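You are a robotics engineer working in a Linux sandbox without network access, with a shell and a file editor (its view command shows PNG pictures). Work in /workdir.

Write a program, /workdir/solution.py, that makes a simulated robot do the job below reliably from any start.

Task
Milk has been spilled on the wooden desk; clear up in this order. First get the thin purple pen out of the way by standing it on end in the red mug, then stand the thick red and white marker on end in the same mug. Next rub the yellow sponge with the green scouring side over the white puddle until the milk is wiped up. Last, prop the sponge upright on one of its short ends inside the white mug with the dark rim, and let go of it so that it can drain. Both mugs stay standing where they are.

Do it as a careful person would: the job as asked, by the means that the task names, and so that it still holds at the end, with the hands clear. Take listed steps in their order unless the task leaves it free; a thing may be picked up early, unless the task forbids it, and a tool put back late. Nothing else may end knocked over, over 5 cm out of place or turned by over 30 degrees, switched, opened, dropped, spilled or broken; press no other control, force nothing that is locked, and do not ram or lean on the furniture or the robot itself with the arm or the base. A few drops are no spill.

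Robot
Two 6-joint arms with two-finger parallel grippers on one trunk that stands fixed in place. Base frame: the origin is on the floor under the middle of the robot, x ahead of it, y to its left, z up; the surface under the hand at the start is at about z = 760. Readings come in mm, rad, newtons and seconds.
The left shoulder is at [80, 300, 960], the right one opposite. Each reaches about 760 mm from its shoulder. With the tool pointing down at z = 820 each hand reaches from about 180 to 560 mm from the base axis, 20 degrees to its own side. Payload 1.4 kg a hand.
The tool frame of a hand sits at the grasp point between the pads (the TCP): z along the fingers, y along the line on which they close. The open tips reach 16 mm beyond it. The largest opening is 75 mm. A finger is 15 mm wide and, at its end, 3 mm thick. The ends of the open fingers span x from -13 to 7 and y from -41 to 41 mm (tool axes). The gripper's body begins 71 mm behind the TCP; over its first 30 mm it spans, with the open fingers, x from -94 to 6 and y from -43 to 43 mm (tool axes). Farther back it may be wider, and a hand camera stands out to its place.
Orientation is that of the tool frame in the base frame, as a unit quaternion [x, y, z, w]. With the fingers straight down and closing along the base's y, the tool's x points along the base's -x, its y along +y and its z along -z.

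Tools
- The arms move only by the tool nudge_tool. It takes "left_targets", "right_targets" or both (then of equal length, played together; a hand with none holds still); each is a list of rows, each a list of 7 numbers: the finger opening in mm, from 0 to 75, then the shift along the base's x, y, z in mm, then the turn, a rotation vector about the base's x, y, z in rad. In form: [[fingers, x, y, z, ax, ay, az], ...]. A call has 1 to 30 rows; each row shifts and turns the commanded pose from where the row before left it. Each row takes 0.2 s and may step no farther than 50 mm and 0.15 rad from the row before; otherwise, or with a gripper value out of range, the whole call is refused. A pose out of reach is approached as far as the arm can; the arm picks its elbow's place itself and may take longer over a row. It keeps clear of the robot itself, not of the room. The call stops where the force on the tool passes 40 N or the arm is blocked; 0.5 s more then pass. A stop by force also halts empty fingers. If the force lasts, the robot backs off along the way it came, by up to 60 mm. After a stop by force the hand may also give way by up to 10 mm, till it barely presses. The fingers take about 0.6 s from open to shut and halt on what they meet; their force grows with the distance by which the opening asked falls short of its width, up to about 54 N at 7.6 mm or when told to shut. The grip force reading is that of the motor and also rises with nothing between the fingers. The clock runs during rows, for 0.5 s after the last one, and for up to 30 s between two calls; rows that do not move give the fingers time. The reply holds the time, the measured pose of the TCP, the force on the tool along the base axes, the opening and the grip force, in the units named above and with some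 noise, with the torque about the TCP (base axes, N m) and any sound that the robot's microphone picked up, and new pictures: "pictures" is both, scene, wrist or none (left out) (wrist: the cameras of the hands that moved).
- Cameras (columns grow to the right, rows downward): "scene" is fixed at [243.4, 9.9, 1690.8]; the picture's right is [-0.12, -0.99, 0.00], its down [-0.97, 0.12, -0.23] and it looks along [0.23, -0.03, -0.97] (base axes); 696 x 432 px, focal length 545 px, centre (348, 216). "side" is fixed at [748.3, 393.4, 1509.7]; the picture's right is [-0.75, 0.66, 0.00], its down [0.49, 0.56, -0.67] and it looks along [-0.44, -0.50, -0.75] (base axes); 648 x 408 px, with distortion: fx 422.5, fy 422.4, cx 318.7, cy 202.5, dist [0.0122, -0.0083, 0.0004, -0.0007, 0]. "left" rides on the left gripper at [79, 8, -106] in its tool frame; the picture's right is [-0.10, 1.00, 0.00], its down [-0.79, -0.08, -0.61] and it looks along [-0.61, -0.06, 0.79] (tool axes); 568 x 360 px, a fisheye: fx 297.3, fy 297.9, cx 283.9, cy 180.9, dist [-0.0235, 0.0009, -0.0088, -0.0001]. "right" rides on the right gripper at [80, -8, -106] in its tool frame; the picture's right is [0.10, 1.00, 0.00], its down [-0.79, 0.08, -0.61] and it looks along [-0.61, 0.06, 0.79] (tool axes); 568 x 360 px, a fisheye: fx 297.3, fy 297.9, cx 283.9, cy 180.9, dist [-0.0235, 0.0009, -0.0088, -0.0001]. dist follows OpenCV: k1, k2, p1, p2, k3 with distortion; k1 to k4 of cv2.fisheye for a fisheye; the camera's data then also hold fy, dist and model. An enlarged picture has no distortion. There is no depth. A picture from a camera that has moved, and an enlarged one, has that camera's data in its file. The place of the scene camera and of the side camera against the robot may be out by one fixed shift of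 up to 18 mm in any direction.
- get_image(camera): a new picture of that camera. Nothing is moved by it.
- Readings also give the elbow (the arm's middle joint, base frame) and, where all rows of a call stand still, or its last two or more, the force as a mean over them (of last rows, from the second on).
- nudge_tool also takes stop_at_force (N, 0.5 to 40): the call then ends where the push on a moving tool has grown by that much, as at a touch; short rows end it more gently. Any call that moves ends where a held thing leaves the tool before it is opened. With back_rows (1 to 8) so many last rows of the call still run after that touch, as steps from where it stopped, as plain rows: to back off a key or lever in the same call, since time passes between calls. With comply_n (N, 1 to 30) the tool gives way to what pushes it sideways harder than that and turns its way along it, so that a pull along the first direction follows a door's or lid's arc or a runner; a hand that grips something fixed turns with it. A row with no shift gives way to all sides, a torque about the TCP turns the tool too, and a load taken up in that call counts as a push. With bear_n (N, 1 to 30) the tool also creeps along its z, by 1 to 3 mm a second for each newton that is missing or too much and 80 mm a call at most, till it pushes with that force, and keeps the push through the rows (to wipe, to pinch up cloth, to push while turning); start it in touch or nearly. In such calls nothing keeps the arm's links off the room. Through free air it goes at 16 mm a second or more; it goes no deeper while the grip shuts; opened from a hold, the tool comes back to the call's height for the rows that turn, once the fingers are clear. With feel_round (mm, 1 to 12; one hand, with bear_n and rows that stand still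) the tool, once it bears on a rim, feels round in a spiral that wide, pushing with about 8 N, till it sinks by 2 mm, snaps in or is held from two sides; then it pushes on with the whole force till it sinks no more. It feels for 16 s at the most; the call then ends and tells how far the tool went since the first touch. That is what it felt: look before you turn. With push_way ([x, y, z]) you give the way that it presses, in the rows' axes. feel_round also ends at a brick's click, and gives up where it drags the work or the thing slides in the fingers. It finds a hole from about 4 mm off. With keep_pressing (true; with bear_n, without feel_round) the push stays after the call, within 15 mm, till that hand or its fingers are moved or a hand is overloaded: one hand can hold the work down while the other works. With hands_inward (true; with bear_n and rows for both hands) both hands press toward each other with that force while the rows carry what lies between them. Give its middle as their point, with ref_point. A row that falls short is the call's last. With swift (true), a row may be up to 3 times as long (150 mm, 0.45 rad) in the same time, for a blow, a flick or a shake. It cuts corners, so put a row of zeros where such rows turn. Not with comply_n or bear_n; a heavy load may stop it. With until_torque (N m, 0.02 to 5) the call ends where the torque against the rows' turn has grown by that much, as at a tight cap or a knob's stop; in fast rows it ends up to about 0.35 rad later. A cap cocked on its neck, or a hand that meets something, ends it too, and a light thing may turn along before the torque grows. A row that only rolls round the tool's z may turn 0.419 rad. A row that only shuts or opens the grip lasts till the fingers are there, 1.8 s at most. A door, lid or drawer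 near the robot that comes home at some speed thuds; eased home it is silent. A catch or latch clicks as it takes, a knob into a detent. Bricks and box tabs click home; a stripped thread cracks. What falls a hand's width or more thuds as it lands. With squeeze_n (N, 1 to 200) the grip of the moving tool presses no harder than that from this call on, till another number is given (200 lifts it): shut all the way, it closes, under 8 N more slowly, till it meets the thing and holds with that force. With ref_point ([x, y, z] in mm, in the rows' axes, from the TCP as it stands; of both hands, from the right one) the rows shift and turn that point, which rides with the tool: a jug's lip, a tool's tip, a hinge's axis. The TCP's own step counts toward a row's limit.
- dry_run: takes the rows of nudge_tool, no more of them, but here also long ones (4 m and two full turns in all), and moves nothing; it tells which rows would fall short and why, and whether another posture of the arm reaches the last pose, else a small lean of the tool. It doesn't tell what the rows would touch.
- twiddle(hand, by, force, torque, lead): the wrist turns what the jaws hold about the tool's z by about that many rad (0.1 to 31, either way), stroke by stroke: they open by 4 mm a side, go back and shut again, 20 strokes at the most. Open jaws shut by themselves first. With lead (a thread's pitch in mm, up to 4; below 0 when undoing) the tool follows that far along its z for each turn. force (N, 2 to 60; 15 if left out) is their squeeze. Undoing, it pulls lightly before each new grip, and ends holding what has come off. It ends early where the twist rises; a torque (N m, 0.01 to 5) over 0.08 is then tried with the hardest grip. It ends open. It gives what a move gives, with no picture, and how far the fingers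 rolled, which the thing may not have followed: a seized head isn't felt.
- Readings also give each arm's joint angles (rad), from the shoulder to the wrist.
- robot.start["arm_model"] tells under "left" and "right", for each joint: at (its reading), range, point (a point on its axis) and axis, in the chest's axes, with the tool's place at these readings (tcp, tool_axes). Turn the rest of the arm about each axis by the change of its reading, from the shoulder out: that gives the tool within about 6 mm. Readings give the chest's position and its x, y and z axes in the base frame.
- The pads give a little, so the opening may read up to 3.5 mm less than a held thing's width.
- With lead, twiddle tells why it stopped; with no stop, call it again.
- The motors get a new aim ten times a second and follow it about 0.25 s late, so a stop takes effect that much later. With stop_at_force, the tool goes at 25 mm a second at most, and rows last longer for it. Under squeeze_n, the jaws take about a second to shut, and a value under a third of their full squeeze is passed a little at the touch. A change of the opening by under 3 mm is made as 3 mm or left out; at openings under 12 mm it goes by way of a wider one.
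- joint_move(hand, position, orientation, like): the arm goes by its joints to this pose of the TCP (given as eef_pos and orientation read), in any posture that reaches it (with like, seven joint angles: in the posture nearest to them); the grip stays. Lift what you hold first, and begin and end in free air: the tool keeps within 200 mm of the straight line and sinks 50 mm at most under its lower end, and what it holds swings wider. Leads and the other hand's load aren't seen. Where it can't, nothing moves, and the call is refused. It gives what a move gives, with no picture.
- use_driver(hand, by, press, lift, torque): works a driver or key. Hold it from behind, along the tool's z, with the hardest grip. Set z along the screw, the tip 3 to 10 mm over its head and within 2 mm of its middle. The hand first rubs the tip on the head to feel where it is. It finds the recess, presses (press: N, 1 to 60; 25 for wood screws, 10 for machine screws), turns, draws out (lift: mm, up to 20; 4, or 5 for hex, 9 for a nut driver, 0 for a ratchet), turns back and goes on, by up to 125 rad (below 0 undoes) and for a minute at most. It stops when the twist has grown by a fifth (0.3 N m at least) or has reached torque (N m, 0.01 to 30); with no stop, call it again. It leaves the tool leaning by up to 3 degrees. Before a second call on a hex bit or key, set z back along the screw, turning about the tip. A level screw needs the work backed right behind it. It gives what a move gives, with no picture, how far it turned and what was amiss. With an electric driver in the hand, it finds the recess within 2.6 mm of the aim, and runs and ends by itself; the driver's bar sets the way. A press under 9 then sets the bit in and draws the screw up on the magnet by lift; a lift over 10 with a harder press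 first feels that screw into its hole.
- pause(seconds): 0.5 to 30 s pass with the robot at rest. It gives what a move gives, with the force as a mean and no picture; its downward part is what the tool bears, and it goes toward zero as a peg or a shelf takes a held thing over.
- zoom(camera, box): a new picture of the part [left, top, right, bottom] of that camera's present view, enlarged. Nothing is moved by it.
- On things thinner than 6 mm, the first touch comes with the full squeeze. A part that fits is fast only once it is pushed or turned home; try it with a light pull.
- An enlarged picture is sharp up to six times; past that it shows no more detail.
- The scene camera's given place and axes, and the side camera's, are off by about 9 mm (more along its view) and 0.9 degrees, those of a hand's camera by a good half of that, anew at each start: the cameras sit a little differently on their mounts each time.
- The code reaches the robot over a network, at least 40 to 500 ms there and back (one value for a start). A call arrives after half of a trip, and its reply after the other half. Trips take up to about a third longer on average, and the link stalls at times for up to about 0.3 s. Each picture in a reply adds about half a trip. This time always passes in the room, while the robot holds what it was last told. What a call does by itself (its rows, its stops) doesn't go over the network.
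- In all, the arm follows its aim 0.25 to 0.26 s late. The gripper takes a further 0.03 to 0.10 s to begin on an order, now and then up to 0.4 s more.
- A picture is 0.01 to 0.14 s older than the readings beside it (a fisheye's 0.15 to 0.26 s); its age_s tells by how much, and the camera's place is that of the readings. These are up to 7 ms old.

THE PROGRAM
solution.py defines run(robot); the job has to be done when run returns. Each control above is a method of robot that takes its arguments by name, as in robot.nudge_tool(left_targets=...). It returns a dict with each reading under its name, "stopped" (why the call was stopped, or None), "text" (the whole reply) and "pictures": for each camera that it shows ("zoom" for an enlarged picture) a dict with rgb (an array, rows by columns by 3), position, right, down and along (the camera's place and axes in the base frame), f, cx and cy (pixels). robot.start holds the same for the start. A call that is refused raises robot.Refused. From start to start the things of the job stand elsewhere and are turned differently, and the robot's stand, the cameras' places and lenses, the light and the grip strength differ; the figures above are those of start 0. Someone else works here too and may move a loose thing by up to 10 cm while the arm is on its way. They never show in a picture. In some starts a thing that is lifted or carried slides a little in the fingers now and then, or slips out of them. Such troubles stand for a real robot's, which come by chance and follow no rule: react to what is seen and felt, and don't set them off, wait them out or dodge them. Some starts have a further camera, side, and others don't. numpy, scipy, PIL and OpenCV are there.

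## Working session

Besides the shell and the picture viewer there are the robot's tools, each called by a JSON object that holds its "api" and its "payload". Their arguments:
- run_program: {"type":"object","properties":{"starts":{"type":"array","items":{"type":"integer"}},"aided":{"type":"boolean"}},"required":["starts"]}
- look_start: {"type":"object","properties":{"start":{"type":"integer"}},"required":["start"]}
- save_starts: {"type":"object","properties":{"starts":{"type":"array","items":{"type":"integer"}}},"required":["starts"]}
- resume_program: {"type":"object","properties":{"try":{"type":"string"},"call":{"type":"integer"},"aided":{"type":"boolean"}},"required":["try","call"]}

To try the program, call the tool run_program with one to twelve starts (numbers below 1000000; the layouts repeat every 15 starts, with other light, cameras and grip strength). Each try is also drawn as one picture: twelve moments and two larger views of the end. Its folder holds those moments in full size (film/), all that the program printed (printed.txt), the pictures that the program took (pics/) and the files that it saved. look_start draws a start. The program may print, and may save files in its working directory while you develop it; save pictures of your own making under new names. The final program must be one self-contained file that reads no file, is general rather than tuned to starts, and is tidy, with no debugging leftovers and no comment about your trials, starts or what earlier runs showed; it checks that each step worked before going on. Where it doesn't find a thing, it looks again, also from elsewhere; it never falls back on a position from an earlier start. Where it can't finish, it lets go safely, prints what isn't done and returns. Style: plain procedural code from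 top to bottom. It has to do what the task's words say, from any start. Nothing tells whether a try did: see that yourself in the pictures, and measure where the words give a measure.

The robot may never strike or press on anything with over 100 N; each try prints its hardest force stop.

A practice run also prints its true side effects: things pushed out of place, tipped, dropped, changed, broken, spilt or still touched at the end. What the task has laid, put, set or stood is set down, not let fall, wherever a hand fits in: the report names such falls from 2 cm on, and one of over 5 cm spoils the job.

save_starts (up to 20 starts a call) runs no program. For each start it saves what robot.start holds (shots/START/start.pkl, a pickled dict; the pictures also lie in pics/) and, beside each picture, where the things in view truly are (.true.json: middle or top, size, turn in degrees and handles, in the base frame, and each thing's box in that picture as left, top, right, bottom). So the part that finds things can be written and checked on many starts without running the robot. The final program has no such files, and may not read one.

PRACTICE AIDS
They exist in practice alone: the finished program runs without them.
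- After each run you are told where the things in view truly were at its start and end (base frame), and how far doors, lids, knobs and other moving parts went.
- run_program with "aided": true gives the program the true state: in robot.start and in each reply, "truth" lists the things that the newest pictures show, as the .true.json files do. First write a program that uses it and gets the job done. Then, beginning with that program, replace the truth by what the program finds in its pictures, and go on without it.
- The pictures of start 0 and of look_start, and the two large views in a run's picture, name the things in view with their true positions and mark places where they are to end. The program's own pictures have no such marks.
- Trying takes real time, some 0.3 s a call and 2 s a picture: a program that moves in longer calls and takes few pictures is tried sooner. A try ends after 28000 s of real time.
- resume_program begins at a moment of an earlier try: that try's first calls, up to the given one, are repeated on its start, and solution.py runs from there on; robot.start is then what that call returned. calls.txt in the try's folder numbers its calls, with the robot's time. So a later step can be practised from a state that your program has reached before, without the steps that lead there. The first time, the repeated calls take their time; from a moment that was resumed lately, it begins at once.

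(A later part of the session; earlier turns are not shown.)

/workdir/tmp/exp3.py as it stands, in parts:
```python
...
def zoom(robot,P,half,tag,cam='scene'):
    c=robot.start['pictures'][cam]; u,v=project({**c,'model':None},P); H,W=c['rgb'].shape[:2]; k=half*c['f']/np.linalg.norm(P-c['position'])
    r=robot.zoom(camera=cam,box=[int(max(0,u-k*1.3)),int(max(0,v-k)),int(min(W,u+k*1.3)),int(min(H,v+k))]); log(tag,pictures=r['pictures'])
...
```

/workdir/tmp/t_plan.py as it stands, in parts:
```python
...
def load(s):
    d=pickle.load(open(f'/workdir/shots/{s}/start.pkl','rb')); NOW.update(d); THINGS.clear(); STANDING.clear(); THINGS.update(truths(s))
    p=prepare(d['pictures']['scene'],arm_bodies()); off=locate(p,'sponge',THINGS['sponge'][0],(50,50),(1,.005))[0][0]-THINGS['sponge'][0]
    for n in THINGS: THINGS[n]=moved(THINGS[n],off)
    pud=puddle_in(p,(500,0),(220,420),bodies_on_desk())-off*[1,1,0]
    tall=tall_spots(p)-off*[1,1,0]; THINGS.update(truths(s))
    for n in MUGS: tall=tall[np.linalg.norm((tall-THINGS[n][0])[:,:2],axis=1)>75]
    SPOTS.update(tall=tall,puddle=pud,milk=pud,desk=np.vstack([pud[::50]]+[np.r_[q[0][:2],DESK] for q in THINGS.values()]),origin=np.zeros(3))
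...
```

{"api": "run_program", "payload": {"starts": [700,701,702,703,704,705,706,707,708,709,710,714]}}

```text
start 700: the program ran to its end; ended at 307 s after 209 calls; force stops 0; side effects: none; picture: runs/035_start700/film.png
truly, at the start (base frame, mm): pen middle [487.0, 11.0, 765.0], turned 175.0 degrees; mug middle [555.0, 108.0, 807.0], turned 102.0 degrees; marker pen middle [395.0, 197.0, 769.0], turned -93.0 degrees; sponge middle [528.0, -65.0, 776.0]; enamel mug middle [457.0, -203.0, 800.0], turned 54.0 degrees; dust cloth middle [487.0, -396.0, 761.0], its own corners [[383.0, -496.0, 761.0], [581.0, -500.0, 762.0], [585.0, -302.0, 762.0], [391.0, -297.0, 762.0]], 100% lying open; step six button middle [563.0, 316.0, 800.0], slid to -0.0 (shut 0.0, open 3.0); step seven button middle [563.0, 280.0, 800.0], slid to -0.0 (shut 0.0, open 3.0); step five button middle [563.0, 352.0, 800.0], slid to -0.0 (shut 0.0, open 3.0); step eight button middle [563.0, 244.0, 800.0], slid to -0.0 (shut 0.0, open 3.0); step four button middle [563.0, 388.0, 800.0], slid to -0.0 (shut 0.0, open 3.0); step three button middle [563.0, 424.0, 800.0], slid to -0.0 (shut 0.0, open 3.0); step two button middle [563.0, 460.0, 800.0], slid to -0.0 (shut 0.0, open 3.0); tap tempo button middle [619.0, 370.0, 808.0], slid to -0.0 (shut 0.0, open 3.0); pattern clear button middle [619.0, 420.0, 808.0], slid to -0.0 (shut 0.0, open 3.0); step one button middle [563.0, 496.0, 800.0], slid to -0.0 (shut 0.0, open 3.0)
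truly, at the end (base frame, mm): pen middle [542.0, 80.0, 828.0], turned -158.0 degrees; mug middle [555.0, 108.0, 807.0], turned 102.0 degrees; marker pen middle [550.0, 93.0, 828.0], turned 6.0 degrees; sponge middle [447.0, -218.0, 811.0]; enamel mug middle [457.0, -203.0, 800.0], turned 54.0 degrees; dust cloth middle [487.0, -396.0, 761.0], its own corners [[383.0, -496.0, 761.0], [581.0, -500.0, 762.0], [585.0, -302.0, 762.0], [391.0, -297.0, 762.0]], 100% lying open; step five button middle [563.0, 352.0, 800.0], slid to -0.0 (shut 0.0, open 3.0); step six button middle [563.0, 316.0, 800.0], slid to -0.0 (shut 0.0, open 3.0); step four button middle [563.0, 388.0, 800.0], slid to -0.0 (shut 0.0, open 3.0); step seven button middle [563.0, 280.0, 800.0], slid to -0.0 (shut 0.0, open 3.0); step three button middle [563.0, 424.0, 800.0], slid to -0.0 (shut 0.0, open 3.0); step eight button middle [563.0, 244.0, 800.0], slid to -0.0 (shut 0.0, open 3.0); step two button middle [563.0, 460.0, 800.0], slid to -0.0 (shut 0.0, open 3.0); step one button middle [563.0, 496.0, 800.0], slid to -0.0 (shut 0.0, open 3.0); tap tempo button middle [619.0, 370.0, 808.0], slid to -0.0 (shut 0.0, open 3.0); pattern clear button middle [619.0, 420.0, 808.0], slid to -0.0 (shut 0.0, open 3.0)
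truly, parts that move: step six button slides from 0 (shut) to 3 (open) mm: -0 at the start, -0 to -0 on the way, -0 at the end; step seven button slides from 0 (shut) to 3 (open) mm: -0 at the start, -0 to -0 on the way, -0 at the end; step five button slides from 0 (shut) to 3 (open) mm: -0 at the start, -0 to -0 on the way, -0 at the end; step eight button slides from 0 (shut) to 3 (open) mm: -0 at the start, -0 to -0 on the way, -0 at the end; step four button slides from 0 (shut) to 3 (open) mm: -0 at the start, -0 to -0 on the way, -0 at the end; step three button slides from 0 (shut) to 3 (open) mm: -0 at the start, -0 to -0 on the way, -0 at the end; step two button slides from 0 (shut) to 3 (open) mm: -0 at the start, -0 to -0 on the way, -0 at the end; tap tempo button slides from 0 (shut) to 3 (open) mm: -0 at the start, -0 to -0 on the way, -0 at the end
Setback: the marker is unseen

start 701: the program ran to its end; ended at 243 s after 193 calls; force stops 0; side effects: none; picture: runs/035_start701/film.png
truly, at the start (base frame, mm): pen middle [485.0, -25.0, 765.0], turned 12.0 degrees; mug middle [515.0, 73.0, 807.0], turned -98.0 degrees; marker pen middle [416.0, 103.0, 769.0], turned 95.0 degrees; sponge middle [556.0, -102.0, 776.0]; enamel mug middle [532.0, -271.0, 800.0], turned 160.0 degrees; step five button middle [563.0, 302.0, 800.0], slid to -0.0 (shut 0.0, open 3.0); step six button middle [563.0, 266.0, 800.0], slid to -0.0 (shut 0.0, open 3.0); step four button middle [563.0, 338.0, 800.0], slid to -0.0 (shut 0.0, open 3.0); step seven button middle [563.0, 230.0, 800.0], slid to -0.0 (shut 0.0, open 3.0); step three button middle [563.0, 374.0, 800.0], slid to -0.0 (shut 0.0, open 3.0); dust cloth middle [487.0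, -446.0, 761.0], its own corners [[383.0, -546.0, 761.0], [581.0, -550.0, 762.0], [585.0, -352.0, 762.0], [391.0, -347.0, 762.0]], 100% lying open; step eight button middle [563.0, 194.0, 800.0], slid to -0.0 (shut 0.0, open 3.0); step two button middle [563.0, 410.0, 800.0], slid to -0.0 (shut 0.0, open 3.0); tap tempo button middle [619.0, 320.0, 808.0], slid to -0.0 (shut 0.0, open 3.0); step one button middle [563.0, 446.0, 800.0], slid to -0.0 (shut 0.0, open 3.0); pattern clear button middle [619.0, 370.0, 808.0], slid to -0.0 (shut 0.0, open 3.0)
truly, at the end (base frame, mm): pen middle [497.0, 88.0, 829.0], turned 6.0 degrees; mug middle [515.0, 73.0, 807.0], turned -98.0 degrees; marker pen middle [527.0, 73.0, 834.0], turned -81.0 degrees; sponge middle [547.0, -277.0, 811.0]; enamel mug middle [532.0, -271.0, 800.0], turned 160.0 degrees; dust cloth middle [487.0, -446.0, 761.0], its own corners [[383.0, -546.0, 761.0], [581.0, -550.0, 762.0], [585.0, -352.0, 762.0], [391.0, -347.0, 762.0]], 100% lying open; step four button middle [563.0, 338.0, 800.0], slid to -0.0 (shut 0.0, open 3.0); step three button middle [563.0, 374.0, 800.0], slid to -0.0 (shut 0.0, open 3.0); step five button middle [563.0, 302.0, 800.0], slid to -0.0 (shut 0.0, open 3.0); step two button middle [563.0, 410.0, 800.0], slid to -0.0 (shut 0.0, open 3.0); step six button middle [563.0, 266.0, 800.0], slid to -0.0 (shut 0.0, open 3.0); step one button middle [563.0, 446.0, 800.0], slid to -0.0 (shut 0.0, open 3.0); step seven button middle [563.0, 230.0, 800.0], slid to -0.0 (shut 0.0, open 3.0); step eight button middle [563.0, 194.0, 800.0], slid to -0.0 (shut 0.0, open 3.0); pattern clear button middle [619.0, 370.0, 808.0], slid to -0.0 (shut 0.0, open 3.0); tap tempo button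 middle [619.0, 320.0, 808.0], slid to -0.0 (shut 0.0, open 3.0)
truly, parts that move: step five button slides from 0 (shut) to 3 (open) mm: -0 at the start, -0 to -0 on the way, -0 at the end; step six button slides from 0 (shut) to 3 (open) mm: -0 at the start, -0 to -0 on the way, -0 at the end; step four button slides from 0 (shut) to 3 (open) mm: -0 at the start, -0 to -0 on the way, -0 at the end; step seven button slides from 0 (shut) to 3 (open) mm: -0 at the start, -0 to -0 on the way, -0 at the end; step three button slides from 0 (shut) to 3 (open) mm: -0 at the start, -0 to -0 on the way, -0 at the end; step eight button slides from 0 (shut) to 3 (open) mm: -0 at the start, -0 to -0 on the way, -0 at the end; step two button slides from 0 (shut) to 3 (open) mm: -0 at the start, -0 to -0 on the way, -0 at the end; tap tempo button slides from 0 (shut) to 3 (open) mm: -0 at the start, -0 to -0 on the way, -0 at the end

start 702: the program ran to its end; ended at 326 s after 246 calls; force stops 0; side effects: none; picture: runs/035_start702/film.png
truly, at the start (base frame, mm): pen middle [472.0, 20.0, 765.0], turned 12.0 degrees; mug middle [548.0, 120.0, 807.0], turned 0.0 degrees; marker pen middle [419.0, 285.0, 769.0], turned 148.0 degrees; sponge middle [552.0, -85.0, 776.0]; enamel mug middle [469.0, -220.0, 800.0], turned -28.0 degrees; dust cloth middle [487.0, -396.0, 761.0], its own corners [[383.0, -496.0, 761.0], [581.0, -500.0, 762.0], [585.0, -302.0, 762.0], [391.0, -297.0, 762.0]], 100% lying open; step six button middle [563.0, 316.0, 800.0], slid to -0.0 (shut 0.0, open 3.0); step seven button middle [563.0, 280.0, 800.0], slid to -0.0 (shut 0.0, open 3.0); step five button middle [563.0, 352.0, 800.0], slid to -0.0 (shut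 0.0, open 3.0); step eight button middle [563.0, 244.0, 800.0], slid to -0.0 (shut 0.0, open 3.0); step four button middle [563.0, 388.0, 800.0], slid to -0.0 (shut 0.0, open 3.0); step three button middle [563.0, 424.0, 800.0], slid to -0.0 (shut 0.0, open 3.0); step two button middle [563.0, 460.0, 800.0], slid to -0.0 (shut 0.0, open 3.0); tap tempo button middle [619.0, 370.0, 808.0], slid to -0.0 (shut 0.0, open 3.0); pattern clear button middle [619.0, 420.0, 808.0], slid to -0.0 (shut 0.0, open 3.0); step one button middle [563.0, 496.0, 800.0], slid to -0.0 (shut 0.0, open 3.0)
truly, at the end (base frame, mm): pen middle [510.0, 113.0, 830.0], turned 16.0 degrees; mug middle [548.0, 120.0, 807.0], turned 0.0 degrees; marker pen middle [538.0, 109.0, 834.0], turned -25.0 degrees; sponge middle [459.0, -213.0, 811.0]; enamel mug middle [469.0, -220.0, 800.0], turned -28.0 degrees; dust cloth middle [487.0, -396.0, 761.0], its own corners [[383.0, -496.0, 761.0], [581.0, -500.0, 762.0], [585.0, -302.0, 762.0], [391.0, -297.0, 762.0]], 100% lying open; step five button middle [563.0, 352.0, 800.0], slid to -0.0 (shut 0.0, open 3.0); step four button middle [563.0, 388.0, 800.0], slid to -0.0 (shut 0.0, open 3.0); step six button middle [563.0, 316.0, 800.0], slid to -0.0 (shut 0.0, open 3.0); step three button middle [563.0, 424.0, 800.0], slid to -0.0 (shut 0.0, open 3.0); step seven button middle [563.0, 280.0, 800.0], slid to -0.0 (shut 0.0, open 3.0); step two button middle [563.0, 460.0, 800.0], slid to -0.0 (shut 0.0, open 3.0); step eight button middle [563.0, 244.0, 800.0], slid to -0.0 (shut 0.0, open 3.0); step one button middle [563.0, 496.0, 800.0], slid to -0.0 (shut 0.0, open 3.0); tap tempo button middle [619.0, 370.0, 808.0], slid to -0.0 (shut 0.0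, open 3.0); pattern clear button middle [619.0, 420.0, 808.0], slid to -0.0 (shut 0.0, open 3.0)
truly, parts that move: step six button slides from 0 (shut) to 3 (open) mm: -0 at the start, -0 to -0 on the way, -0 at the end; step seven button slides from 0 (shut) to 3 (open) mm: -0 at the start, -0 to -0 on the way, -0 at the end; step five button slides from 0 (shut) to 3 (open) mm: -0 at the start, -0 to -0 on the way, -0 at the end; step eight button slides from 0 (shut) to 3 (open) mm: -0 at the start, -0 to -0 on the way, -0 at the end; step four button slides from 0 (shut) to 3 (open) mm: -0 at the start, -0 to -0 on the way, -0 at the end; step three button slides from 0 (shut) to 3 (open) mm: -0 at the start, -0 to -0 on the way, -0 at the end; step two button slides from 0 (shut) to 3 (open) mm: -0 at the start, -0 to -0 on the way, -0 at the end; tap tempo button slides from 0 (shut) to 3 (open) mm: -0 at the start, -0 to -0 on the way, -0 at the end
Setback: the marker is moved
Setback: the marker can't be stood up from this grip

start 703: the program ran to its end; ended at 224 s after 183 calls; force stops 1, the hardest at 40 N; side effects: none; picture: runs/035_start703/film.png
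truly, at the start (base frame, mm): pen middle [540.0, -2.0, 765.0], turned -2.0 degrees; mug middle [561.0, 81.0, 807.0], turned 157.0 degrees; marker pen middle [489.0, 246.0, 769.0], turned 92.0 degrees; sponge middle [590.0, -60.0, 776.0]; enamel mug middle [567.0, -226.0, 800.0], turned -155.0 degrees; dust cloth middle [537.0, -396.0, 761.0], its own corners [[433.0, -496.0, 761.0], [631.0, -500.0, 762.0], [635.0, -302.0, 762.0], [441.0, -297.0, 762.0]], 100% lying open; step six button middle [613.0, 316.0, 800.0], slid to -0.0 (shut 0.0, open 3.0); step seven button middle [613.0, 280.0, 800.0], slid to -0.0 (shut 0.0, open 3.0); step five button middle [613.0, 352.0, 800.0], slid to -0.0 (shut 0.0, open 3.0); step eight button middle [613.0, 244.0, 800.0], slid to -0.0 (shut 0.0, open 3.0); step four button middle [613.0, 388.0, 800.0], slid to -0.0 (shut 0.0, open 3.0); step three button middle [613.0, 424.0, 800.0], slid to -0.0 (shut 0.0, open 3.0); step two button middle [613.0, 460.0, 800.0], slid to -0.0 (shut 0.0, open 3.0); tap tempo button middle [669.0, 370.0, 808.0], slid to -0.0 (shut 0.0, open 3.0); step one button middle [613.0, 496.0, 800.0], slid to -0.0 (shut 0.0, open 3.0); pattern clear button middle [669.0, 420.0, 808.0], slid to -0.0 (shut 0.0, open 3.0)
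truly, at the end (base frame, mm): pen middle [570.0, 70.0, 823.0], turned -1.0 degrees; mug middle [561.0, 81.0, 807.0], turned 157.0 degrees; marker pen middle [564.0, 84.0, 832.0], turned -174.0 degrees; sponge middle [578.0, -217.0, 811.0]; enamel mug middle [565.0, -226.0, 800.0], turned -152.0 degrees; dust cloth middle [537.0, -396.0, 761.0], its own corners [[433.0, -496.0, 761.0], [631.0, -500.0, 762.0], [635.0, -302.0, 762.0], [441.0, -297.0, 762.0]], 100% lying open; step five button middle [613.0, 352.0, 800.0], slid to -0.0 (shut 0.0, open 3.0); step six button middle [613.0, 316.0, 800.0], slid to -0.0 (shut 0.0, open 3.0); step four button middle [613.0, 388.0, 800.0], slid to -0.0 (shut 0.0, open 3.0); step seven button middle [613.0, 280.0, 800.0], slid to -0.0 (shut 0.0, open 3.0); step three button middle [613.0, 424.0, 800.0], slid to -0.0 (shut 0.0, open 3.0); step eight button middle [613.0, 244.0, 800.0], slid to -0.0 (shut 0.0, open 3.0); step two button middle [613.0, 460.0, 800.0], slid to -0.0 (shut 0.0, open 3.0); step one button middle [613.0, 496.0, 800.0], slid to -0.0 (shut 0.0, open 3.0); tap tempo button middle [669.0, 370.0, 808.0], slid to -0.0 (shut 0.0, open 3.0); pattern clear button middle [669.0, 420.0, 808.0], slid to -0.0 (shut 0.0, open 3.0)
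truly, parts that move: step six button slides from 0 (shut) to 3 (open) mm: -0 at the start, -0 to -0 on the way, -0 at the end; step seven button slides from 0 (shut) to 3 (open) mm: -0 at the start, -0 to -0 on the way, -0 at the end; step five button slides from 0 (shut) to 3 (open) mm: -0 at the start, -0 to -0 on the way, -0 at the end; step eight button slides from 0 (shut) to 3 (open) mm: -0 at the start, -0 to -0 on the way, -0 at the end; step four button slides from 0 (shut) to 3 (open) mm: -0 at the start, -0 to -0 on the way, -0 at the end; step three button slides from 0 (shut) to 3 (open) mm: -0 at the start, -0 to -0 on the way, -0 at the end; step two button slides from 0 (shut) to 3 (open) mm: -0 at the start, -0 to -0 on the way, -0 at the end; tap tempo button slides from 0 (shut) to 3 (open) mm: -0 at the start, -0 to -0 on the way, -0 at the end
Setback: the right hand was stopped: stopped in row 9 (right hand): the force on the tool passed its limit at 40 N (the readings are from after the stop); the commanded pose is now the measured one

start 704: the program ran to its end; ended at 238 s after 191 calls; force stops 0; side effects: none; picture: runs/035_start704/film.png
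truly, at the start (base frame, mm): pen middle [479.0, 7.0, 765.0], turned -6.0 degrees; mug middle [548.0, 70.0, 807.0], turned 0.0 degrees; marker pen middle [395.0, 136.0, 769.0], turned 153.0 degrees; sponge middle [540.0, -76.0, 776.0]; enamel mug middle [526.0, -262.0, 800.0], turned -15.0 degrees; step five button middle [563.0, 302.0, 800.0], slid to -0.0 (shut 0.0, open 3.0); step six button middle [563.0, 266.0, 800.0], slid to -0.0 (shut 0.0, open 3.0); step four button middle [563.0, 338.0, 800.0], slid to -0.0 (shut 0.0, open 3.0); step seven button middle [563.0, 230.0, 800.0], slid to -0.0 (shut 0.0, open 3.0); step three button middle [563.0, 374.0, 800.0], slid to -0.0 (shut 0.0, open 3.0); dust cloth middle [487.0, -446.0, 761.0], its own corners [[383.0, -546.0, 761.0], [581.0, -550.0, 762.0], [585.0, -352.0, 762.0], [391.0, -347.0, 762.0]], 100% lying open; step eight button middle [563.0, 194.0, 800.0], slid to -0.0 (shut 0.0, open 3.0); step two button middle [563.0, 410.0, 800.0], slid to -0.0 (shut 0.0, open 3.0); tap tempo button middle [619.0, 320.0, 808.0], slid to -0.0 (shut 0.0, open 3.0); step one button middle [563.0, 446.0, 800.0], slid to -0.0 (shut 0.0, open 3.0); pattern clear button middle [619.0, 370.0, 808.0], slid to -0.0 (shut 0.0, open 3.0)
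truly, at the end (base frame, mm): pen middle [510.0, 71.0, 829.0], turned -13.0 degrees; mug middle [548.0, 70.0, 807.0], turned 0.0 degrees; marker pen middle [538.0, 78.0, 834.0], turned -84.0 degrees; sponge middle [513.0, -256.0, 811.0]; enamel mug middle [526.0, -262.0, 800.0], turned -16.0 degrees; dust cloth middle [487.0, -446.0, 761.0], its own corners [[383.0, -546.0, 761.0], [581.0, -550.0, 762.0], [585.0, -352.0, 762.0], [391.0, -347.0, 762.0]], 100% lying open; step four button middle [563.0, 338.0, 800.0], slid to -0.0 (shut 0.0, open 3.0); step three button middle [563.0, 374.0, 800.0], slid to -0.0 (shut 0.0, open 3.0); step five button middle [563.0, 302.0, 800.0], slid to -0.0 (shut 0.0, open 3.0); step two button middle [563.0, 410.0, 800.0], slid to -0.0 (shut 0.0, open 3.0); step six button middle [563.0, 266.0, 800.0], slid to -0.0 (shut 0.0, open 3.0); step one button middle [563.0, 446.0, 800.0], slid to -0.0 (shut 0.0, open 3.0); step seven button middle [563.0, 230.0, 800.0], slid to -0.0 (shut 0.0, open 3.0); step eight button middle [563.0, 194.0, 800.0], slid to -0.0 (shut 0.0, open 3.0); pattern clear button middle [619.0, 370.0, 808.0], slid to -0.0 (shut 0.0, open 3.0); tap tempo button middle [619.0, 320.0, 808.0], slid to -0.0 (shut 0.0, open 3.0)
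truly, parts that move: step five button slides from 0 (shut) to 3 (open) mm: -0 at the start, -0 to -0 on the way, -0 at the end; step six button slides from 0 (shut) to 3 (open) mm: -0 at the start, -0 to -0 on the way, -0 at the end; step four button slides from 0 (shut) to 3 (open) mm: -0 at the start, -0 to -0 on the way, -0 at the end; step seven button slides from 0 (shut) to 3 (open) mm: -0 at the start, -0 to -0 on the way, -0 at the end; step three button slides from 0 (shut) to 3 (open) mm: -0 at the start, -0 to -0 on the way, -0 at the end; step eight button slides from 0 (shut) to 3 (open) mm: -0 at the start, -0 to -0 on the way, -0 at the end; step two button slides from 0 (shut) to 3 (open) mm: -0 at the start, -0 to -0 on the way, -0 at the end; tap tempo button slides from 0 (shut) to 3 (open) mm: -0 at the start, -0 to -0 on the way, -0 at the end

start 705: the program ran to its end; ended at 257 s after 202 calls; force stops 0; side effects: none; picture: runs/035_start705/film.png
truly, at the start (base frame, mm): pen middle [545.0, 30.0, 765.0], turned 0.0 degrees; mug middle [579.0, 118.0, 807.0], turned 12.0 degrees; marker pen middle [448.0, 143.0, 769.0], turned -116.0 degrees; sponge middle [603.0, -89.0, 776.0]; enamel mug middle [529.0, -210.0, 800.0], turned 41.0 degrees; dust cloth middle [537.0, -396.0, 761.0], its own corners [[433.0, -496.0, 761.0], [631.0, -500.0, 762.0], [635.0, -302.0, 762.0], [441.0, -297.0, 762.0]], 100% lying open; step six button middle [613.0, 316.0, 800.0], slid to -0.0 (shut 0.0, open 3.0); step seven button middle [613.0, 280.0, 800.0], slid to -0.0 (shut 0.0, open 3.0); step five button middle [613.0, 352.0, 800.0], slid to -0.0 (shut 0.0, open 3.0); step eight button middle [613.0, 244.0, 800.0], slid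 to -0.0 (shut 0.0, open 3.0); step four button middle [613.0, 388.0, 800.0], slid to -0.0 (shut 0.0, open 3.0); step three button middle [613.0, 424.0, 800.0], slid to -0.0 (shut 0.0, open 3.0); step two button middle [613.0, 460.0, 800.0], slid to -0.0 (shut 0.0, open 3.0); tap tempo button middle [669.0, 370.0, 808.0], slid to -0.0 (shut 0.0, open 3.0); step one button middle [613.0, 496.0, 800.0], slid to -0.0 (shut 0.0, open 3.0); pattern clear button middle [669.0, 420.0, 808.0], slid to -0.0 (shut 0.0, open 3.0)
truly, at the end (base frame, mm): pen middle [542.0, 109.0, 829.0], turned 10.0 degrees; mug middle [579.0, 118.0, 807.0], turned 12.0 degrees; marker pen middle [552.0, 129.0, 834.0], turned -85.0 degrees; sponge middle [519.0, -222.0, 811.0]; enamel mug middle [530.0, -210.0, 800.0], turned 41.0 degrees; dust cloth middle [537.0, -396.0, 761.0], its own corners [[433.0, -496.0, 761.0], [631.0, -500.0, 762.0], [635.0, -302.0, 762.0], [441.0, -297.0, 762.0]], 100% lying open; step five button middle [613.0, 352.0, 800.0], slid to -0.0 (shut 0.0, open 3.0); step six button middle [613.0, 316.0, 800.0], slid to -0.0 (shut 0.0, open 3.0); step four button middle [613.0, 388.0, 800.0], slid to -0.0 (shut 0.0, open 3.0); step seven button middle [613.0, 280.0, 800.0], slid to -0.0 (shut 0.0, open 3.0); step three button middle [613.0, 424.0, 800.0], slid to -0.0 (shut 0.0, open 3.0); step eight button middle [613.0, 244.0, 800.0], slid to -0.0 (shut 0.0, open 3.0); step two button middle [613.0, 460.0, 800.0], slid to -0.0 (shut 0.0, open 3.0); step one button middle [613.0, 496.0, 800.0], slid to -0.0 (shut 0.0, open 3.0); tap tempo button middle [669.0, 370.0, 808.0], slid to -0.0 (shut 0.0, open 3.0); pattern clear button middle [669.0, 420.0, 808.0], slid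 to -0.0 (shut 0.0, open 3.0)
truly, parts that move: step six button slides from 0 (shut) to 3 (open) mm: -0 at the start, -0 to -0 on the way, -0 at the end; step seven button slides from 0 (shut) to 3 (open) mm: -0 at the start, -0 to -0 on the way, -0 at the end; step five button slides from 0 (shut) to 3 (open) mm: -0 at the start, -0 to -0 on the way, -0 at the end; step eight button slides from 0 (shut) to 3 (open) mm: -0 at the start, -0 to -0 on the way, -0 at the end; step four button slides from 0 (shut) to 3 (open) mm: -0 at the start, -0 to -0 on the way, -0 at the end; step three button slides from 0 (shut) to 3 (open) mm: -0 at the start, -0 to -0 on the way, -0 at the end; step two button slides from 0 (shut) to 3 (open) mm: -0 at the start, -0 to -0 on the way, -0 at the end; tap tempo button slides from 0 (shut) to 3 (open) mm: -0 at the start, -0 to -0 on the way, -0 at the end

start 706: the program ran to its end; ended at 258 s after 194 calls; force stops 0; side effects: none; picture: runs/035_start706/film.png
truly, at the start (base frame, mm): pen middle [508.0, -63.0, 765.0], turned 1.0 degrees; mug middle [548.0, 20.0, 807.0], turned 0.0 degrees; marker pen middle [421.0, 157.0, 769.0], turned -86.0 degrees; sponge middle [556.0, -150.0, 776.0]; enamel mug middle [525.0, -308.0, 800.0], turned 70.0 degrees; step four button middle [563.0, 288.0, 800.0], slid to -0.0 (shut 0.0, open 3.0); step three button middle [563.0, 324.0, 800.0], slid to -0.0 (shut 0.0, open 3.0); step five button middle [563.0, 252.0, 800.0], slid to -0.0 (shut 0.0, open 3.0); step two button middle [563.0, 360.0, 800.0], slid to -0.0 (shut 0.0, open 3.0); step six button middle [563.0, 216.0, 800.0], slid to -0.0 (shut 0.0, open 3.0); step one button middle [563.0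, 396.0, 800.0], slid to -0.0 (shut 0.0, open 3.0); step seven button middle [563.0, 180.0, 800.0], slid to -0.0 (shut 0.0, open 3.0); pattern clear button middle [619.0, 320.0, 808.0], slid to -0.0 (shut 0.0, open 3.0); tap tempo button middle [619.0, 270.0, 808.0], slid to -0.0 (shut 0.0, open 3.0); step eight button middle [563.0, 144.0, 800.0], slid to -0.0 (shut 0.0, open 3.0); dust cloth middle [487.0, -496.0, 761.0], its own corners [[383.0, -596.0, 761.0], [581.0, -600.0, 762.0], [585.0, -402.0, 762.0], [391.0, -397.0, 762.0]], 100% lying open
truly, at the end (base frame, mm): pen middle [524.0, 27.0, 823.0], turned -17.0 degrees; mug middle [548.0, 20.0, 807.0], turned 0.0 degrees; marker pen middle [533.0, 7.0, 834.0], turned 27.0 degrees; sponge middle [520.0, -319.0, 811.0]; enamel mug middle [524.0, -306.0, 800.0], turned 72.0 degrees; dust cloth middle [487.0, -496.0, 761.0], its own corners [[383.0, -596.0, 761.0], [581.0, -600.0, 762.0], [585.0, -402.0, 762.0], [391.0, -397.0, 762.0]], 100% lying open; step two button middle [563.0, 360.0, 800.0], slid to -0.0 (shut 0.0, open 3.0); step three button middle [563.0, 324.0, 800.0], slid to -0.0 (shut 0.0, open 3.0); step one button middle [563.0, 396.0, 800.0], slid to -0.0 (shut 0.0, open 3.0); step four button middle [563.0, 288.0, 800.0], slid to -0.0 (shut 0.0, open 3.0); step five button middle [563.0, 252.0, 800.0], slid to -0.0 (shut 0.0, open 3.0); step six button middle [563.0, 216.0, 800.0], slid to -0.0 (shut 0.0, open 3.0); step seven button middle [563.0, 180.0, 800.0], slid to -0.0 (shut 0.0, open 3.0); master fader middle [526.0, 580.0, 817.0], slid to -0.0 (shut 0.0, open 110.0); pattern clear button middle [619.0, 320.0, 808.0], slid to -0.0 (shut 0.0, open 3.0); drum machine start button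 middle [619.0, 385.0, 808.0], slid to -0.0 (shut 0.0, open 3.0)
truly, parts that move: step four button slides from 0 (shut) to 3 (open) mm: -0 at the start, -0 to -0 on the way, -0 at the end; step three button slides from 0 (shut) to 3 (open) mm: -0 at the start, -0 to -0 on the way, -0 at the end; step five button slides from 0 (shut) to 3 (open) mm: -0 at the start, -0 to -0 on the way, -0 at the end; step two button slides from 0 (shut) to 3 (open) mm: -0 at the start, -0 to -0 on the way, -0 at the end; step six button slides from 0 (shut) to 3 (open) mm: -0 at the start, -0 to -0 on the way, -0 at the end; step one button slides from 0 (shut) to 3 (open) mm: -0 at the start, -0 to -0 on the way, -0 at the end; step seven button slides from 0 (shut) to 3 (open) mm: -0 at the start, -0 to -0 on the way, -0 at the end; pattern clear button slides from 0 (shut) to 3 (open) mm: -0 at the start, -0 to -0 on the way, -0 at the end

start 707: the program ran to its end; ended at 235 s after 193 calls; force stops 0; side effects: none; picture: runs/035_start707/film.png
truly, at the start (base frame, mm): pen middle [514.0, -83.0, 765.0], turned -170.0 degrees; mug middle [542.0, -1.0, 807.0], turned 172.0 degrees; marker pen middle [442.0, 145.0, 769.0], turned 4.0 degrees; sponge middle [554.0, -196.0, 776.0]; enamel mug middle [528.0, -323.0, 800.0], turned 14.0 degrees; step four button middle [563.0, 288.0, 800.0], slid to -0.0 (shut 0.0, open 3.0); step three button middle [563.0, 324.0, 800.0], slid to -0.0 (shut 0.0, open 3.0); step five button middle [563.0, 252.0, 800.0], slid to -0.0 (shut 0.0, open 3.0); step two button middle [563.0, 360.0, 800.0], slid to -0.0 (shut 0.0, open 3.0); step six button middle [563.0, 216.0, 800.0], slid to -0.0 (shut 0.0, open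 3.0); step one button middle [563.0, 396.0, 800.0], slid to -0.0 (shut 0.0, open 3.0); step seven button middle [563.0, 180.0, 800.0], slid to -0.0 (shut 0.0, open 3.0); pattern clear button middle [619.0, 320.0, 808.0], slid to -0.0 (shut 0.0, open 3.0); tap tempo button middle [619.0, 270.0, 808.0], slid to -0.0 (shut 0.0, open 3.0); step eight button middle [563.0, 144.0, 800.0], slid to -0.0 (shut 0.0, open 3.0); drum machine start button middle [619.0, 385.0, 808.0], slid to -0.0 (shut 0.0, open 3.0)
truly, at the end (base frame, mm): pen middle [551.0, -20.0, 827.0], turned -97.0 degrees; mug middle [542.0, -1.0, 807.0], turned 172.0 degrees; marker pen middle [553.0, 4.0, 829.0], turned -16.0 degrees; sponge middle [510.0, -329.0, 811.0]; enamel mug middle [526.0, -323.0, 800.0], turned 13.0 degrees; dust cloth middle [487.0, -496.0, 761.0], its own corners [[383.0, -596.0, 761.0], [581.0, -600.0, 762.0], [585.0, -402.0, 762.0], [391.0, -397.0, 762.0]], 100% lying open; step two button middle [563.0, 360.0, 800.0], slid to -0.0 (shut 0.0, open 3.0); step three button middle [563.0, 324.0, 800.0], slid to -0.0 (shut 0.0, open 3.0); step one button middle [563.0, 396.0, 800.0], slid to -0.0 (shut 0.0, open 3.0); step four button middle [563.0, 288.0, 800.0], slid to -0.0 (shut 0.0, open 3.0); step five button middle [563.0, 252.0, 800.0], slid to -0.0 (shut 0.0, open 3.0); step six button middle [563.0, 216.0, 800.0], slid to -0.0 (shut 0.0, open 3.0); step seven button middle [563.0, 180.0, 800.0], slid to -0.0 (shut 0.0, open 3.0); master fader middle [526.0, 580.0, 817.0], slid to -0.0 (shut 0.0, open 110.0); pattern clear button middle [619.0, 320.0, 808.0], slid to -0.0 (shut 0.0, open 3.0); drum machine start button middle [619.0, 385.0, 808.0], slid to -0.0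 (shut 0.0, open 3.0)
truly, parts that move: step four button slides from 0 (shut) to 3 (open) mm: -0 at the start, -0 to -0 on the way, -0 at the end; step three button slides from 0 (shut) to 3 (open) mm: -0 at the start, -0 to -0 on the way, -0 at the end; step five button slides from 0 (shut) to 3 (open) mm: -0 at the start, -0 to -0 on the way, -0 at the end; step two button slides from 0 (shut) to 3 (open) mm: -0 at the start, -0 to -0 on the way, -0 at the end; step six button slides from 0 (shut) to 3 (open) mm: -0 at the start, -0 to -0 on the way, -0 at the end; step one button slides from 0 (shut) to 3 (open) mm: -0 at the start, -0 to -0 on the way, -0 at the end; step seven button slides from 0 (shut) to 3 (open) mm: -0 at the start, -0 to -0 on the way, -0 at the end; pattern clear button slides from 0 (shut) to 3 (open) mm: -0 at the start, -0 to -0 on the way, -0 at the end

start 708: the program ran to its end; ended at 290 s after 194 calls; force stops 0; side effects: none; picture: runs/035_start708/film.png
truly, at the start (base frame, mm): pen middle [476.0, 31.0, 765.0], turned 16.0 degrees; mug middle [548.0, 120.0, 807.0], turned 0.0 degrees; marker pen middle [408.0, 232.0, 769.0], turned 35.0 degrees; sponge middle [540.0, -60.0, 776.0]; enamel mug middle [498.0, -202.0, 800.0], turned 120.0 degrees; dust cloth middle [487.0, -396.0, 761.0], its own corners [[383.0, -496.0, 761.0], [581.0, -500.0, 762.0], [585.0, -302.0, 762.0], [391.0, -297.0, 762.0]], 100% lying open; step seven button middle [563.0, 280.0, 800.0], slid to -0.0 (shut 0.0, open 3.0); step six button middle [563.0, 316.0, 800.0], slid to -0.0 (shut 0.0, open 3.0); step eight button middle [563.0, 244.0, 800.0], slid to -0.0 (shut 0.0, open 3.0); step five button middle [563.0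, 352.0, 800.0], slid to -0.0 (shut 0.0, open 3.0); step four button middle [563.0, 388.0, 800.0], slid to -0.0 (shut 0.0, open 3.0); step three button middle [563.0, 424.0, 800.0], slid to -0.0 (shut 0.0, open 3.0); tap tempo button middle [619.0, 370.0, 808.0], slid to -0.0 (shut 0.0, open 3.0); step two button middle [563.0, 460.0, 800.0], slid to -0.0 (shut 0.0, open 3.0); pattern clear button middle [619.0, 420.0, 808.0], slid to -0.0 (shut 0.0, open 3.0); drum machine middle [625.0, 370.0, 790.0], turned -90.0 degrees
truly, at the end (base frame, mm): pen middle [512.0, 111.0, 829.0], turned 15.0 degrees; mug middle [548.0, 120.0, 807.0], turned 0.0 degrees; marker pen middle [519.0, 129.0, 831.0], turned -9.0 degrees; sponge middle [507.0, -216.0, 811.0]; enamel mug middle [497.0, -202.0, 800.0], turned 120.0 degrees; dust cloth middle [487.0, -396.0, 761.0], its own corners [[383.0, -496.0, 761.0], [581.0, -500.0, 762.0], [585.0, -302.0, 762.0], [391.0, -297.0, 762.0]], 100% lying open; step five button middle [563.0, 352.0, 800.0], slid to -0.0 (shut 0.0, open 3.0); step six button middle [563.0, 316.0, 800.0], slid to -0.0 (shut 0.0, open 3.0); step four button middle [563.0, 388.0, 800.0], slid to -0.0 (shut 0.0, open 3.0); step seven button middle [563.0, 280.0, 800.0], slid to -0.0 (shut 0.0, open 3.0); step three button middle [563.0, 424.0, 800.0], slid to -0.0 (shut 0.0, open 3.0); step eight button middle [563.0, 244.0, 800.0], slid to -0.0 (shut 0.0, open 3.0); step two button middle [563.0, 460.0, 800.0], slid to -0.0 (shut 0.0, open 3.0); step one button middle [563.0, 496.0, 800.0], slid to -0.0 (shut 0.0, open 3.0); tap tempo button middle [619.0, 370.0, 808.0], slid to -0.0 (shut 0.0, open 3.0); pattern clear button middle [619.0, 420.0, 808.0],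 slid to -0.0 (shut 0.0, open 3.0)
truly, parts that move: step seven button slides from 0 (shut) to 3 (open) mm: -0 at the start, -0 to -0 on the way, -0 at the end; step six button slides from 0 (shut) to 3 (open) mm: -0 at the start, -0 to -0 on the way, -0 at the end; step eight button slides from 0 (shut) to 3 (open) mm: -0 at the start, -0 to -0 on the way, -0 at the end; step five button slides from 0 (shut) to 3 (open) mm: -0 at the start, -0 to -0 on the way, -0 at the end; step four button slides from 0 (shut) to 3 (open) mm: -0 at the start, -0 to -0 on the way, -0 at the end; step three button slides from 0 (shut) to 3 (open) mm: -0 at the start, -0 to -0 on the way, -0 at the end; tap tempo button slides from 0 (shut) to 3 (open) mm: -0 at the start, -0 to -0 on the way, -0 at the end; step two button slides from 0 (shut) to 3 (open) mm: -0 at the start, -0 to -0 on the way, -0 at the end

start 709: the program ran to its end; ended at 298 s after 190 calls; force stops 0; side effects: none; picture: runs/035_start709/film.png
truly, at the start (base frame, mm): pen middle [487.0, -46.0, 765.0], turned 122.0 degrees; mug middle [598.0, 20.0, 807.0], turned 0.0 degrees; marker pen middle [460.0, 179.0, 769.0], turned -29.0 degrees; sponge middle [595.0, -174.0, 776.0]; enamel mug middle [530.0, -301.0, 800.0], turned 27.0 degrees; step four button middle [613.0, 288.0, 800.0], slid to -0.0 (shut 0.0, open 3.0); step three button middle [613.0, 324.0, 800.0], slid to -0.0 (shut 0.0, open 3.0); step five button middle [613.0, 252.0, 800.0], slid to -0.0 (shut 0.0, open 3.0); step two button middle [613.0, 360.0, 800.0], slid to -0.0 (shut 0.0, open 3.0); step six button middle [613.0, 216.0, 800.0], slid to -0.0 (shut 0.0, open 3.0); step one button middle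 [613.0, 396.0, 800.0], slid to -0.0 (shut 0.0, open 3.0); step seven button middle [613.0, 180.0, 800.0], slid to -0.0 (shut 0.0, open 3.0); dust cloth middle [537.0, -496.0, 761.0], its own corners [[433.0, -596.0, 761.0], [631.0, -600.0, 762.0], [635.0, -402.0, 762.0], [441.0, -397.0, 762.0]], 100% lying open; step eight button middle [613.0, 144.0, 800.0], slid to -0.0 (shut 0.0, open 3.0); pattern clear button middle [669.0, 320.0, 808.0], slid to -0.0 (shut 0.0, open 3.0); tap tempo button middle [669.0, 270.0, 808.0], slid to -0.0 (shut 0.0, open 3.0)
truly, at the end (base frame, mm): pen middle [573.0, 24.0, 822.0], turned 155.0 degrees; mug middle [598.0, 20.0, 807.0], turned 0.0 degrees; marker pen middle [563.0, 16.0, 831.0], turned -30.0 degrees; sponge middle [516.0, -311.0, 811.0]; enamel mug middle [530.0, -301.0, 800.0], turned 27.0 degrees; dust cloth middle [537.0, -496.0, 761.0], its own corners [[433.0, -596.0, 761.0], [631.0, -600.0, 762.0], [635.0, -402.0, 762.0], [441.0, -397.0, 762.0]], 100% lying open; step two button middle [613.0, 360.0, 800.0], slid to -0.0 (shut 0.0, open 3.0); step three button middle [613.0, 324.0, 800.0], slid to -0.0 (shut 0.0, open 3.0); step one button middle [613.0, 396.0, 800.0], slid to -0.0 (shut 0.0, open 3.0); step four button middle [613.0, 288.0, 800.0], slid to -0.0 (shut 0.0, open 3.0); step five button middle [613.0, 252.0, 800.0], slid to -0.0 (shut 0.0, open 3.0); step six button middle [613.0, 216.0, 800.0], slid to -0.0 (shut 0.0, open 3.0); master fader middle [576.0, 580.0, 817.0], slid to -0.0 (shut 0.0, open 110.0); step seven button middle [613.0, 180.0, 800.0], slid to -0.0 (shut 0.0, open 3.0); pattern clear button middle [669.0, 320.0, 808.0], slid to -0.0 (shut 0.0, open 3.0); drum machine start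 button middle [669.0, 385.0, 808.0], slid to -0.0 (shut 0.0, open 3.0)
truly, parts that move: step four button slides from 0 (shut) to 3 (open) mm: -0 at the start, -0 to -0 on the way, -0 at the end; step three button slides from 0 (shut) to 3 (open) mm: -0 at the start, -0 to -0 on the way, -0 at the end; step five button slides from 0 (shut) to 3 (open) mm: -0 at the start, -0 to -0 on the way, -0 at the end; step two button slides from 0 (shut) to 3 (open) mm: -0 at the start, -0 to -0 on the way, -0 at the end; step six button slides from 0 (shut) to 3 (open) mm: -0 at the start, -0 to -0 on the way, -0 at the end; step one button slides from 0 (shut) to 3 (open) mm: -0 at the start, -0 to -0 on the way, -0 at the end; step seven button slides from 0 (shut) to 3 (open) mm: -0 at the start, -0 to -0 on the way, -0 at the end; step eight button slides from 0 (shut) to 3 (open) mm: -0 at the start, -0 to -0 on the way, -0 at the end

start 710: the program ran to its end; ended at 293 s after 206 calls; force stops 0; side effects: none; picture: runs/035_start710/film.png
truly, at the start (base frame, mm): pen middle [453.0, 19.0, 765.0], turned -11.0 degrees; mug middle [514.0, 128.0, 807.0], turned -59.0 degrees; marker pen middle [402.0, 225.0, 769.0], turned 81.0 degrees; sponge middle [531.0, -55.0, 776.0]; enamel mug middle [464.0, -195.0, 800.0], turned 157.0 degrees; dust cloth middle [487.0, -396.0, 761.0], its own corners [[383.0, -496.0, 761.0], [581.0, -500.0, 762.0], [585.0, -302.0, 762.0], [391.0, -297.0, 762.0]], 100% lying open; step six button middle [563.0, 316.0, 800.0], slid to -0.0 (shut 0.0, open 3.0); step seven button middle [563.0, 280.0, 800.0], slid to -0.0 (shut 0.0, open 3.0); step five button middle [563.0, 352.0, 800.0], slid to -0.0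 (shut 0.0, open 3.0); step eight button middle [563.0, 244.0, 800.0], slid to -0.0 (shut 0.0, open 3.0); step four button middle [563.0, 388.0, 800.0], slid to -0.0 (shut 0.0, open 3.0); step three button middle [563.0, 424.0, 800.0], slid to -0.0 (shut 0.0, open 3.0); tap tempo button middle [619.0, 370.0, 808.0], slid to -0.0 (shut 0.0, open 3.0); step two button middle [563.0, 460.0, 800.0], slid to -0.0 (shut 0.0, open 3.0); pattern clear button middle [619.0, 420.0, 808.0], slid to -0.0 (shut 0.0, open 3.0); drum machine middle [625.0, 370.0, 790.0], turned -90.0 degrees
truly, at the end (base frame, mm): pen middle [485.0, 137.0, 829.0], turned 15.0 degrees; mug middle [514.0, 128.0, 807.0], turned -59.0 degrees; marker pen middle [522.0, 131.0, 834.0], turned -116.0 degrees; sponge middle [477.0, -203.0, 811.0]; enamel mug middle [462.0, -195.0, 800.0], turned 155.0 degrees; dust cloth middle [487.0, -396.0, 761.0], its own corners [[383.0, -496.0, 761.0], [581.0, -500.0, 762.0], [585.0, -302.0, 762.0], [391.0, -297.0, 762.0]], 100% lying open; step five button middle [563.0, 352.0, 800.0], slid to -0.0 (shut 0.0, open 3.0); step six button middle [563.0, 316.0, 800.0], slid to -0.0 (shut 0.0, open 3.0); step four button middle [563.0, 388.0, 800.0], slid to -0.0 (shut 0.0, open 3.0); step seven button middle [563.0, 280.0, 800.0], slid to -0.0 (shut 0.0, open 3.0); step three button middle [563.0, 424.0, 800.0], slid to -0.0 (shut 0.0, open 3.0); step eight button middle [563.0, 244.0, 800.0], slid to -0.0 (shut 0.0, open 3.0); step two button middle [563.0, 460.0, 800.0], slid to -0.0 (shut 0.0, open 3.0); step one button middle [563.0, 496.0, 800.0], slid to -0.0 (shut 0.0, open 3.0); tap tempo button middle [619.0, 370.0, 808.0], slid to -0.0 (shut 0.0, open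 3.0); pattern clear button middle [619.0, 420.0, 808.0], slid to -0.0 (shut 0.0, open 3.0)
truly, parts that move: step six button slides from 0 (shut) to 3 (open) mm: -0 at the start, -0 to -0 on the way, -0 at the end; step seven button slides from 0 (shut) to 3 (open) mm: -0 at the start, -0 to -0 on the way, -0 at the end; step five button slides from 0 (shut) to 3 (open) mm: -0 at the start, -0 to -0 on the way, -0 at the end; step eight button slides from 0 (shut) to 3 (open) mm: -0 at the start, -0 to -0 on the way, -0 at the end; step four button slides from 0 (shut) to 3 (open) mm: -0 at the start, -0 to -0 on the way, -0 at the end; step three button slides from 0 (shut) to 3 (open) mm: -0 at the start, -0 to -0 on the way, -0 at the end; tap tempo button slides from 0 (shut) to 3 (open) mm: -0 at the start, -0 to -0 on the way, -0 at the end; step two button slides from 0 (shut) to 3 (open) mm: -0 at the start, -0 to -0 on the way, -0 at the end
Setback: the marker is unseen

start 714: the program ran to its end; ended at 249 s after 199 calls; force stops 0; side effects: none; picture: runs/035_start714/film.png
truly, at the start (base frame, mm): pen middle [515.0, 43.0, 765.0], turned 3.0 degrees; mug middle [548.0, 120.0, 807.0], turned 0.0 degrees; marker pen middle [438.0, 250.0, 769.0], turned 134.0 degrees; sponge middle [540.0, -60.0, 776.0]; enamel mug middle [542.0, -180.0, 800.0], turned -170.0 degrees; dust cloth middle [487.0, -396.0, 761.0], its own corners [[383.0, -496.0, 761.0], [581.0, -500.0, 762.0], [585.0, -302.0, 762.0], [391.0, -297.0, 762.0]], 100% lying open; step seven button middle [563.0, 280.0, 800.0], slid to -0.0 (shut 0.0, open 3.0); step six button middle [563.0, 316.0, 800.0], slid to -0.0 (shut 0.0, open 3.0); step eight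 button middle [563.0, 244.0, 800.0], slid to -0.0 (shut 0.0, open 3.0); step five button middle [563.0, 352.0, 800.0], slid to -0.0 (shut 0.0, open 3.0); step four button middle [563.0, 388.0, 800.0], slid to -0.0 (shut 0.0, open 3.0); step three button middle [563.0, 424.0, 800.0], slid to -0.0 (shut 0.0, open 3.0); tap tempo button middle [619.0, 370.0, 808.0], slid to -0.0 (shut 0.0, open 3.0); step two button middle [563.0, 460.0, 800.0], slid to -0.0 (shut 0.0, open 3.0); pattern clear button middle [619.0, 420.0, 808.0], slid to -0.0 (shut 0.0, open 3.0); drum machine middle [625.0, 370.0, 790.0], turned -90.0 degrees
truly, at the end (base frame, mm): pen middle [513.0, 109.0, 829.0], turned 13.0 degrees; mug middle [548.0, 120.0, 807.0], turned 0.0 degrees; marker pen middle [523.0, 129.0, 829.0], turned 151.0 degrees; sponge middle [554.0, -175.0, 811.0]; enamel mug middle [540.0, -179.0, 800.0], turned -168.0 degrees; dust cloth middle [487.0, -396.0, 761.0], its own corners [[383.0, -496.0, 761.0], [581.0, -500.0, 762.0], [585.0, -302.0, 762.0], [391.0, -297.0, 762.0]], 100% lying open; step five button middle [563.0, 352.0, 800.0], slid to -0.0 (shut 0.0, open 3.0); step six button middle [563.0, 316.0, 800.0], slid to -0.0 (shut 0.0, open 3.0); step four button middle [563.0, 388.0, 800.0], slid to -0.0 (shut 0.0, open 3.0); step seven button middle [563.0, 280.0, 800.0], slid to -0.0 (shut 0.0, open 3.0); step three button middle [563.0, 424.0, 800.0], slid to -0.0 (shut 0.0, open 3.0); step eight button middle [563.0, 244.0, 800.0], slid to -0.0 (shut 0.0, open 3.0); step two button middle [563.0, 460.0, 800.0], slid to -0.0 (shut 0.0, open 3.0); step one button middle [563.0, 496.0, 800.0], slid to -0.0 (shut 0.0, open 3.0); tap tempo button middle [619.0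, 370.0, 808.0], slid to -0.0 (shut 0.0, open 3.0); pattern clear button middle [619.0, 420.0, 808.0], slid to -0.0 (shut 0.0, open 3.0)
truly, parts that move: step seven button slides from 0 (shut) to 3 (open) mm: -0 at the start, -0 to -0 on the way, -0 at the end; step six button slides from 0 (shut) to 3 (open) mm: -0 at the start, -0 to -0 on the way, -0 at the end; step eight button slides from 0 (shut) to 3 (open) mm: -0 at the start, -0 to -0 on the way, -0 at the end; step five button slides from 0 (shut) to 3 (open) mm: -0 at the start, -0 to -0 on the way, -0 at the end; step four button slides from 0 (shut) to 3 (open) mm: -0 at the start, -0 to -0 on the way, -0 at the end; step three button slides from 0 (shut) to 3 (open) mm: -0 at the start, -0 to -0 on the way, -0 at the end; tap tempo button slides from 0 (shut) to 3 (open) mm: -0 at the start, -0 to -0 on the way, -0 at the end; step two button slides from 0 (shut) to 3 (open) mm: -0 at the start, -0 to -0 on the way, -0 at the end
```

```bash
cd /workdir; cat > tmp/ends.py <<'E'
import sys,glob,json
from PIL import Image, ImageDraw
runs=sorted(glob.glob(f'runs/{sys.argv[1]}_start*'))
W,H=620,300
out=Image.new('RGB',(3*W,((len(runs)+2)//3)*H))
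for i,r in enumerate(runs):
    zs=sorted(glob.glob(r+'/pics/*zoom.png')); first=json.load(open(zs[0][:-4]+'.json'))
    wide=[z for z in zs if abs(json.load(open(z[:-4]+'.json'))['f']-first['f'])<1]
    im=Image.open(wide[-1]).convert('RGB'); im=im.crop((20,70,680,390)).resize((W,H),Image.LANCZOS)
    ImageDraw.Draw(im).text((4,4),r[5:]+' '+wide[-1][-12:],fill=(0,255,255)); out.paste(im,((i%3)*W,(i//3)*H))
out.save('tmp/m.png')
E
python tmp/ends.py 035
```

```text
(no output)
```

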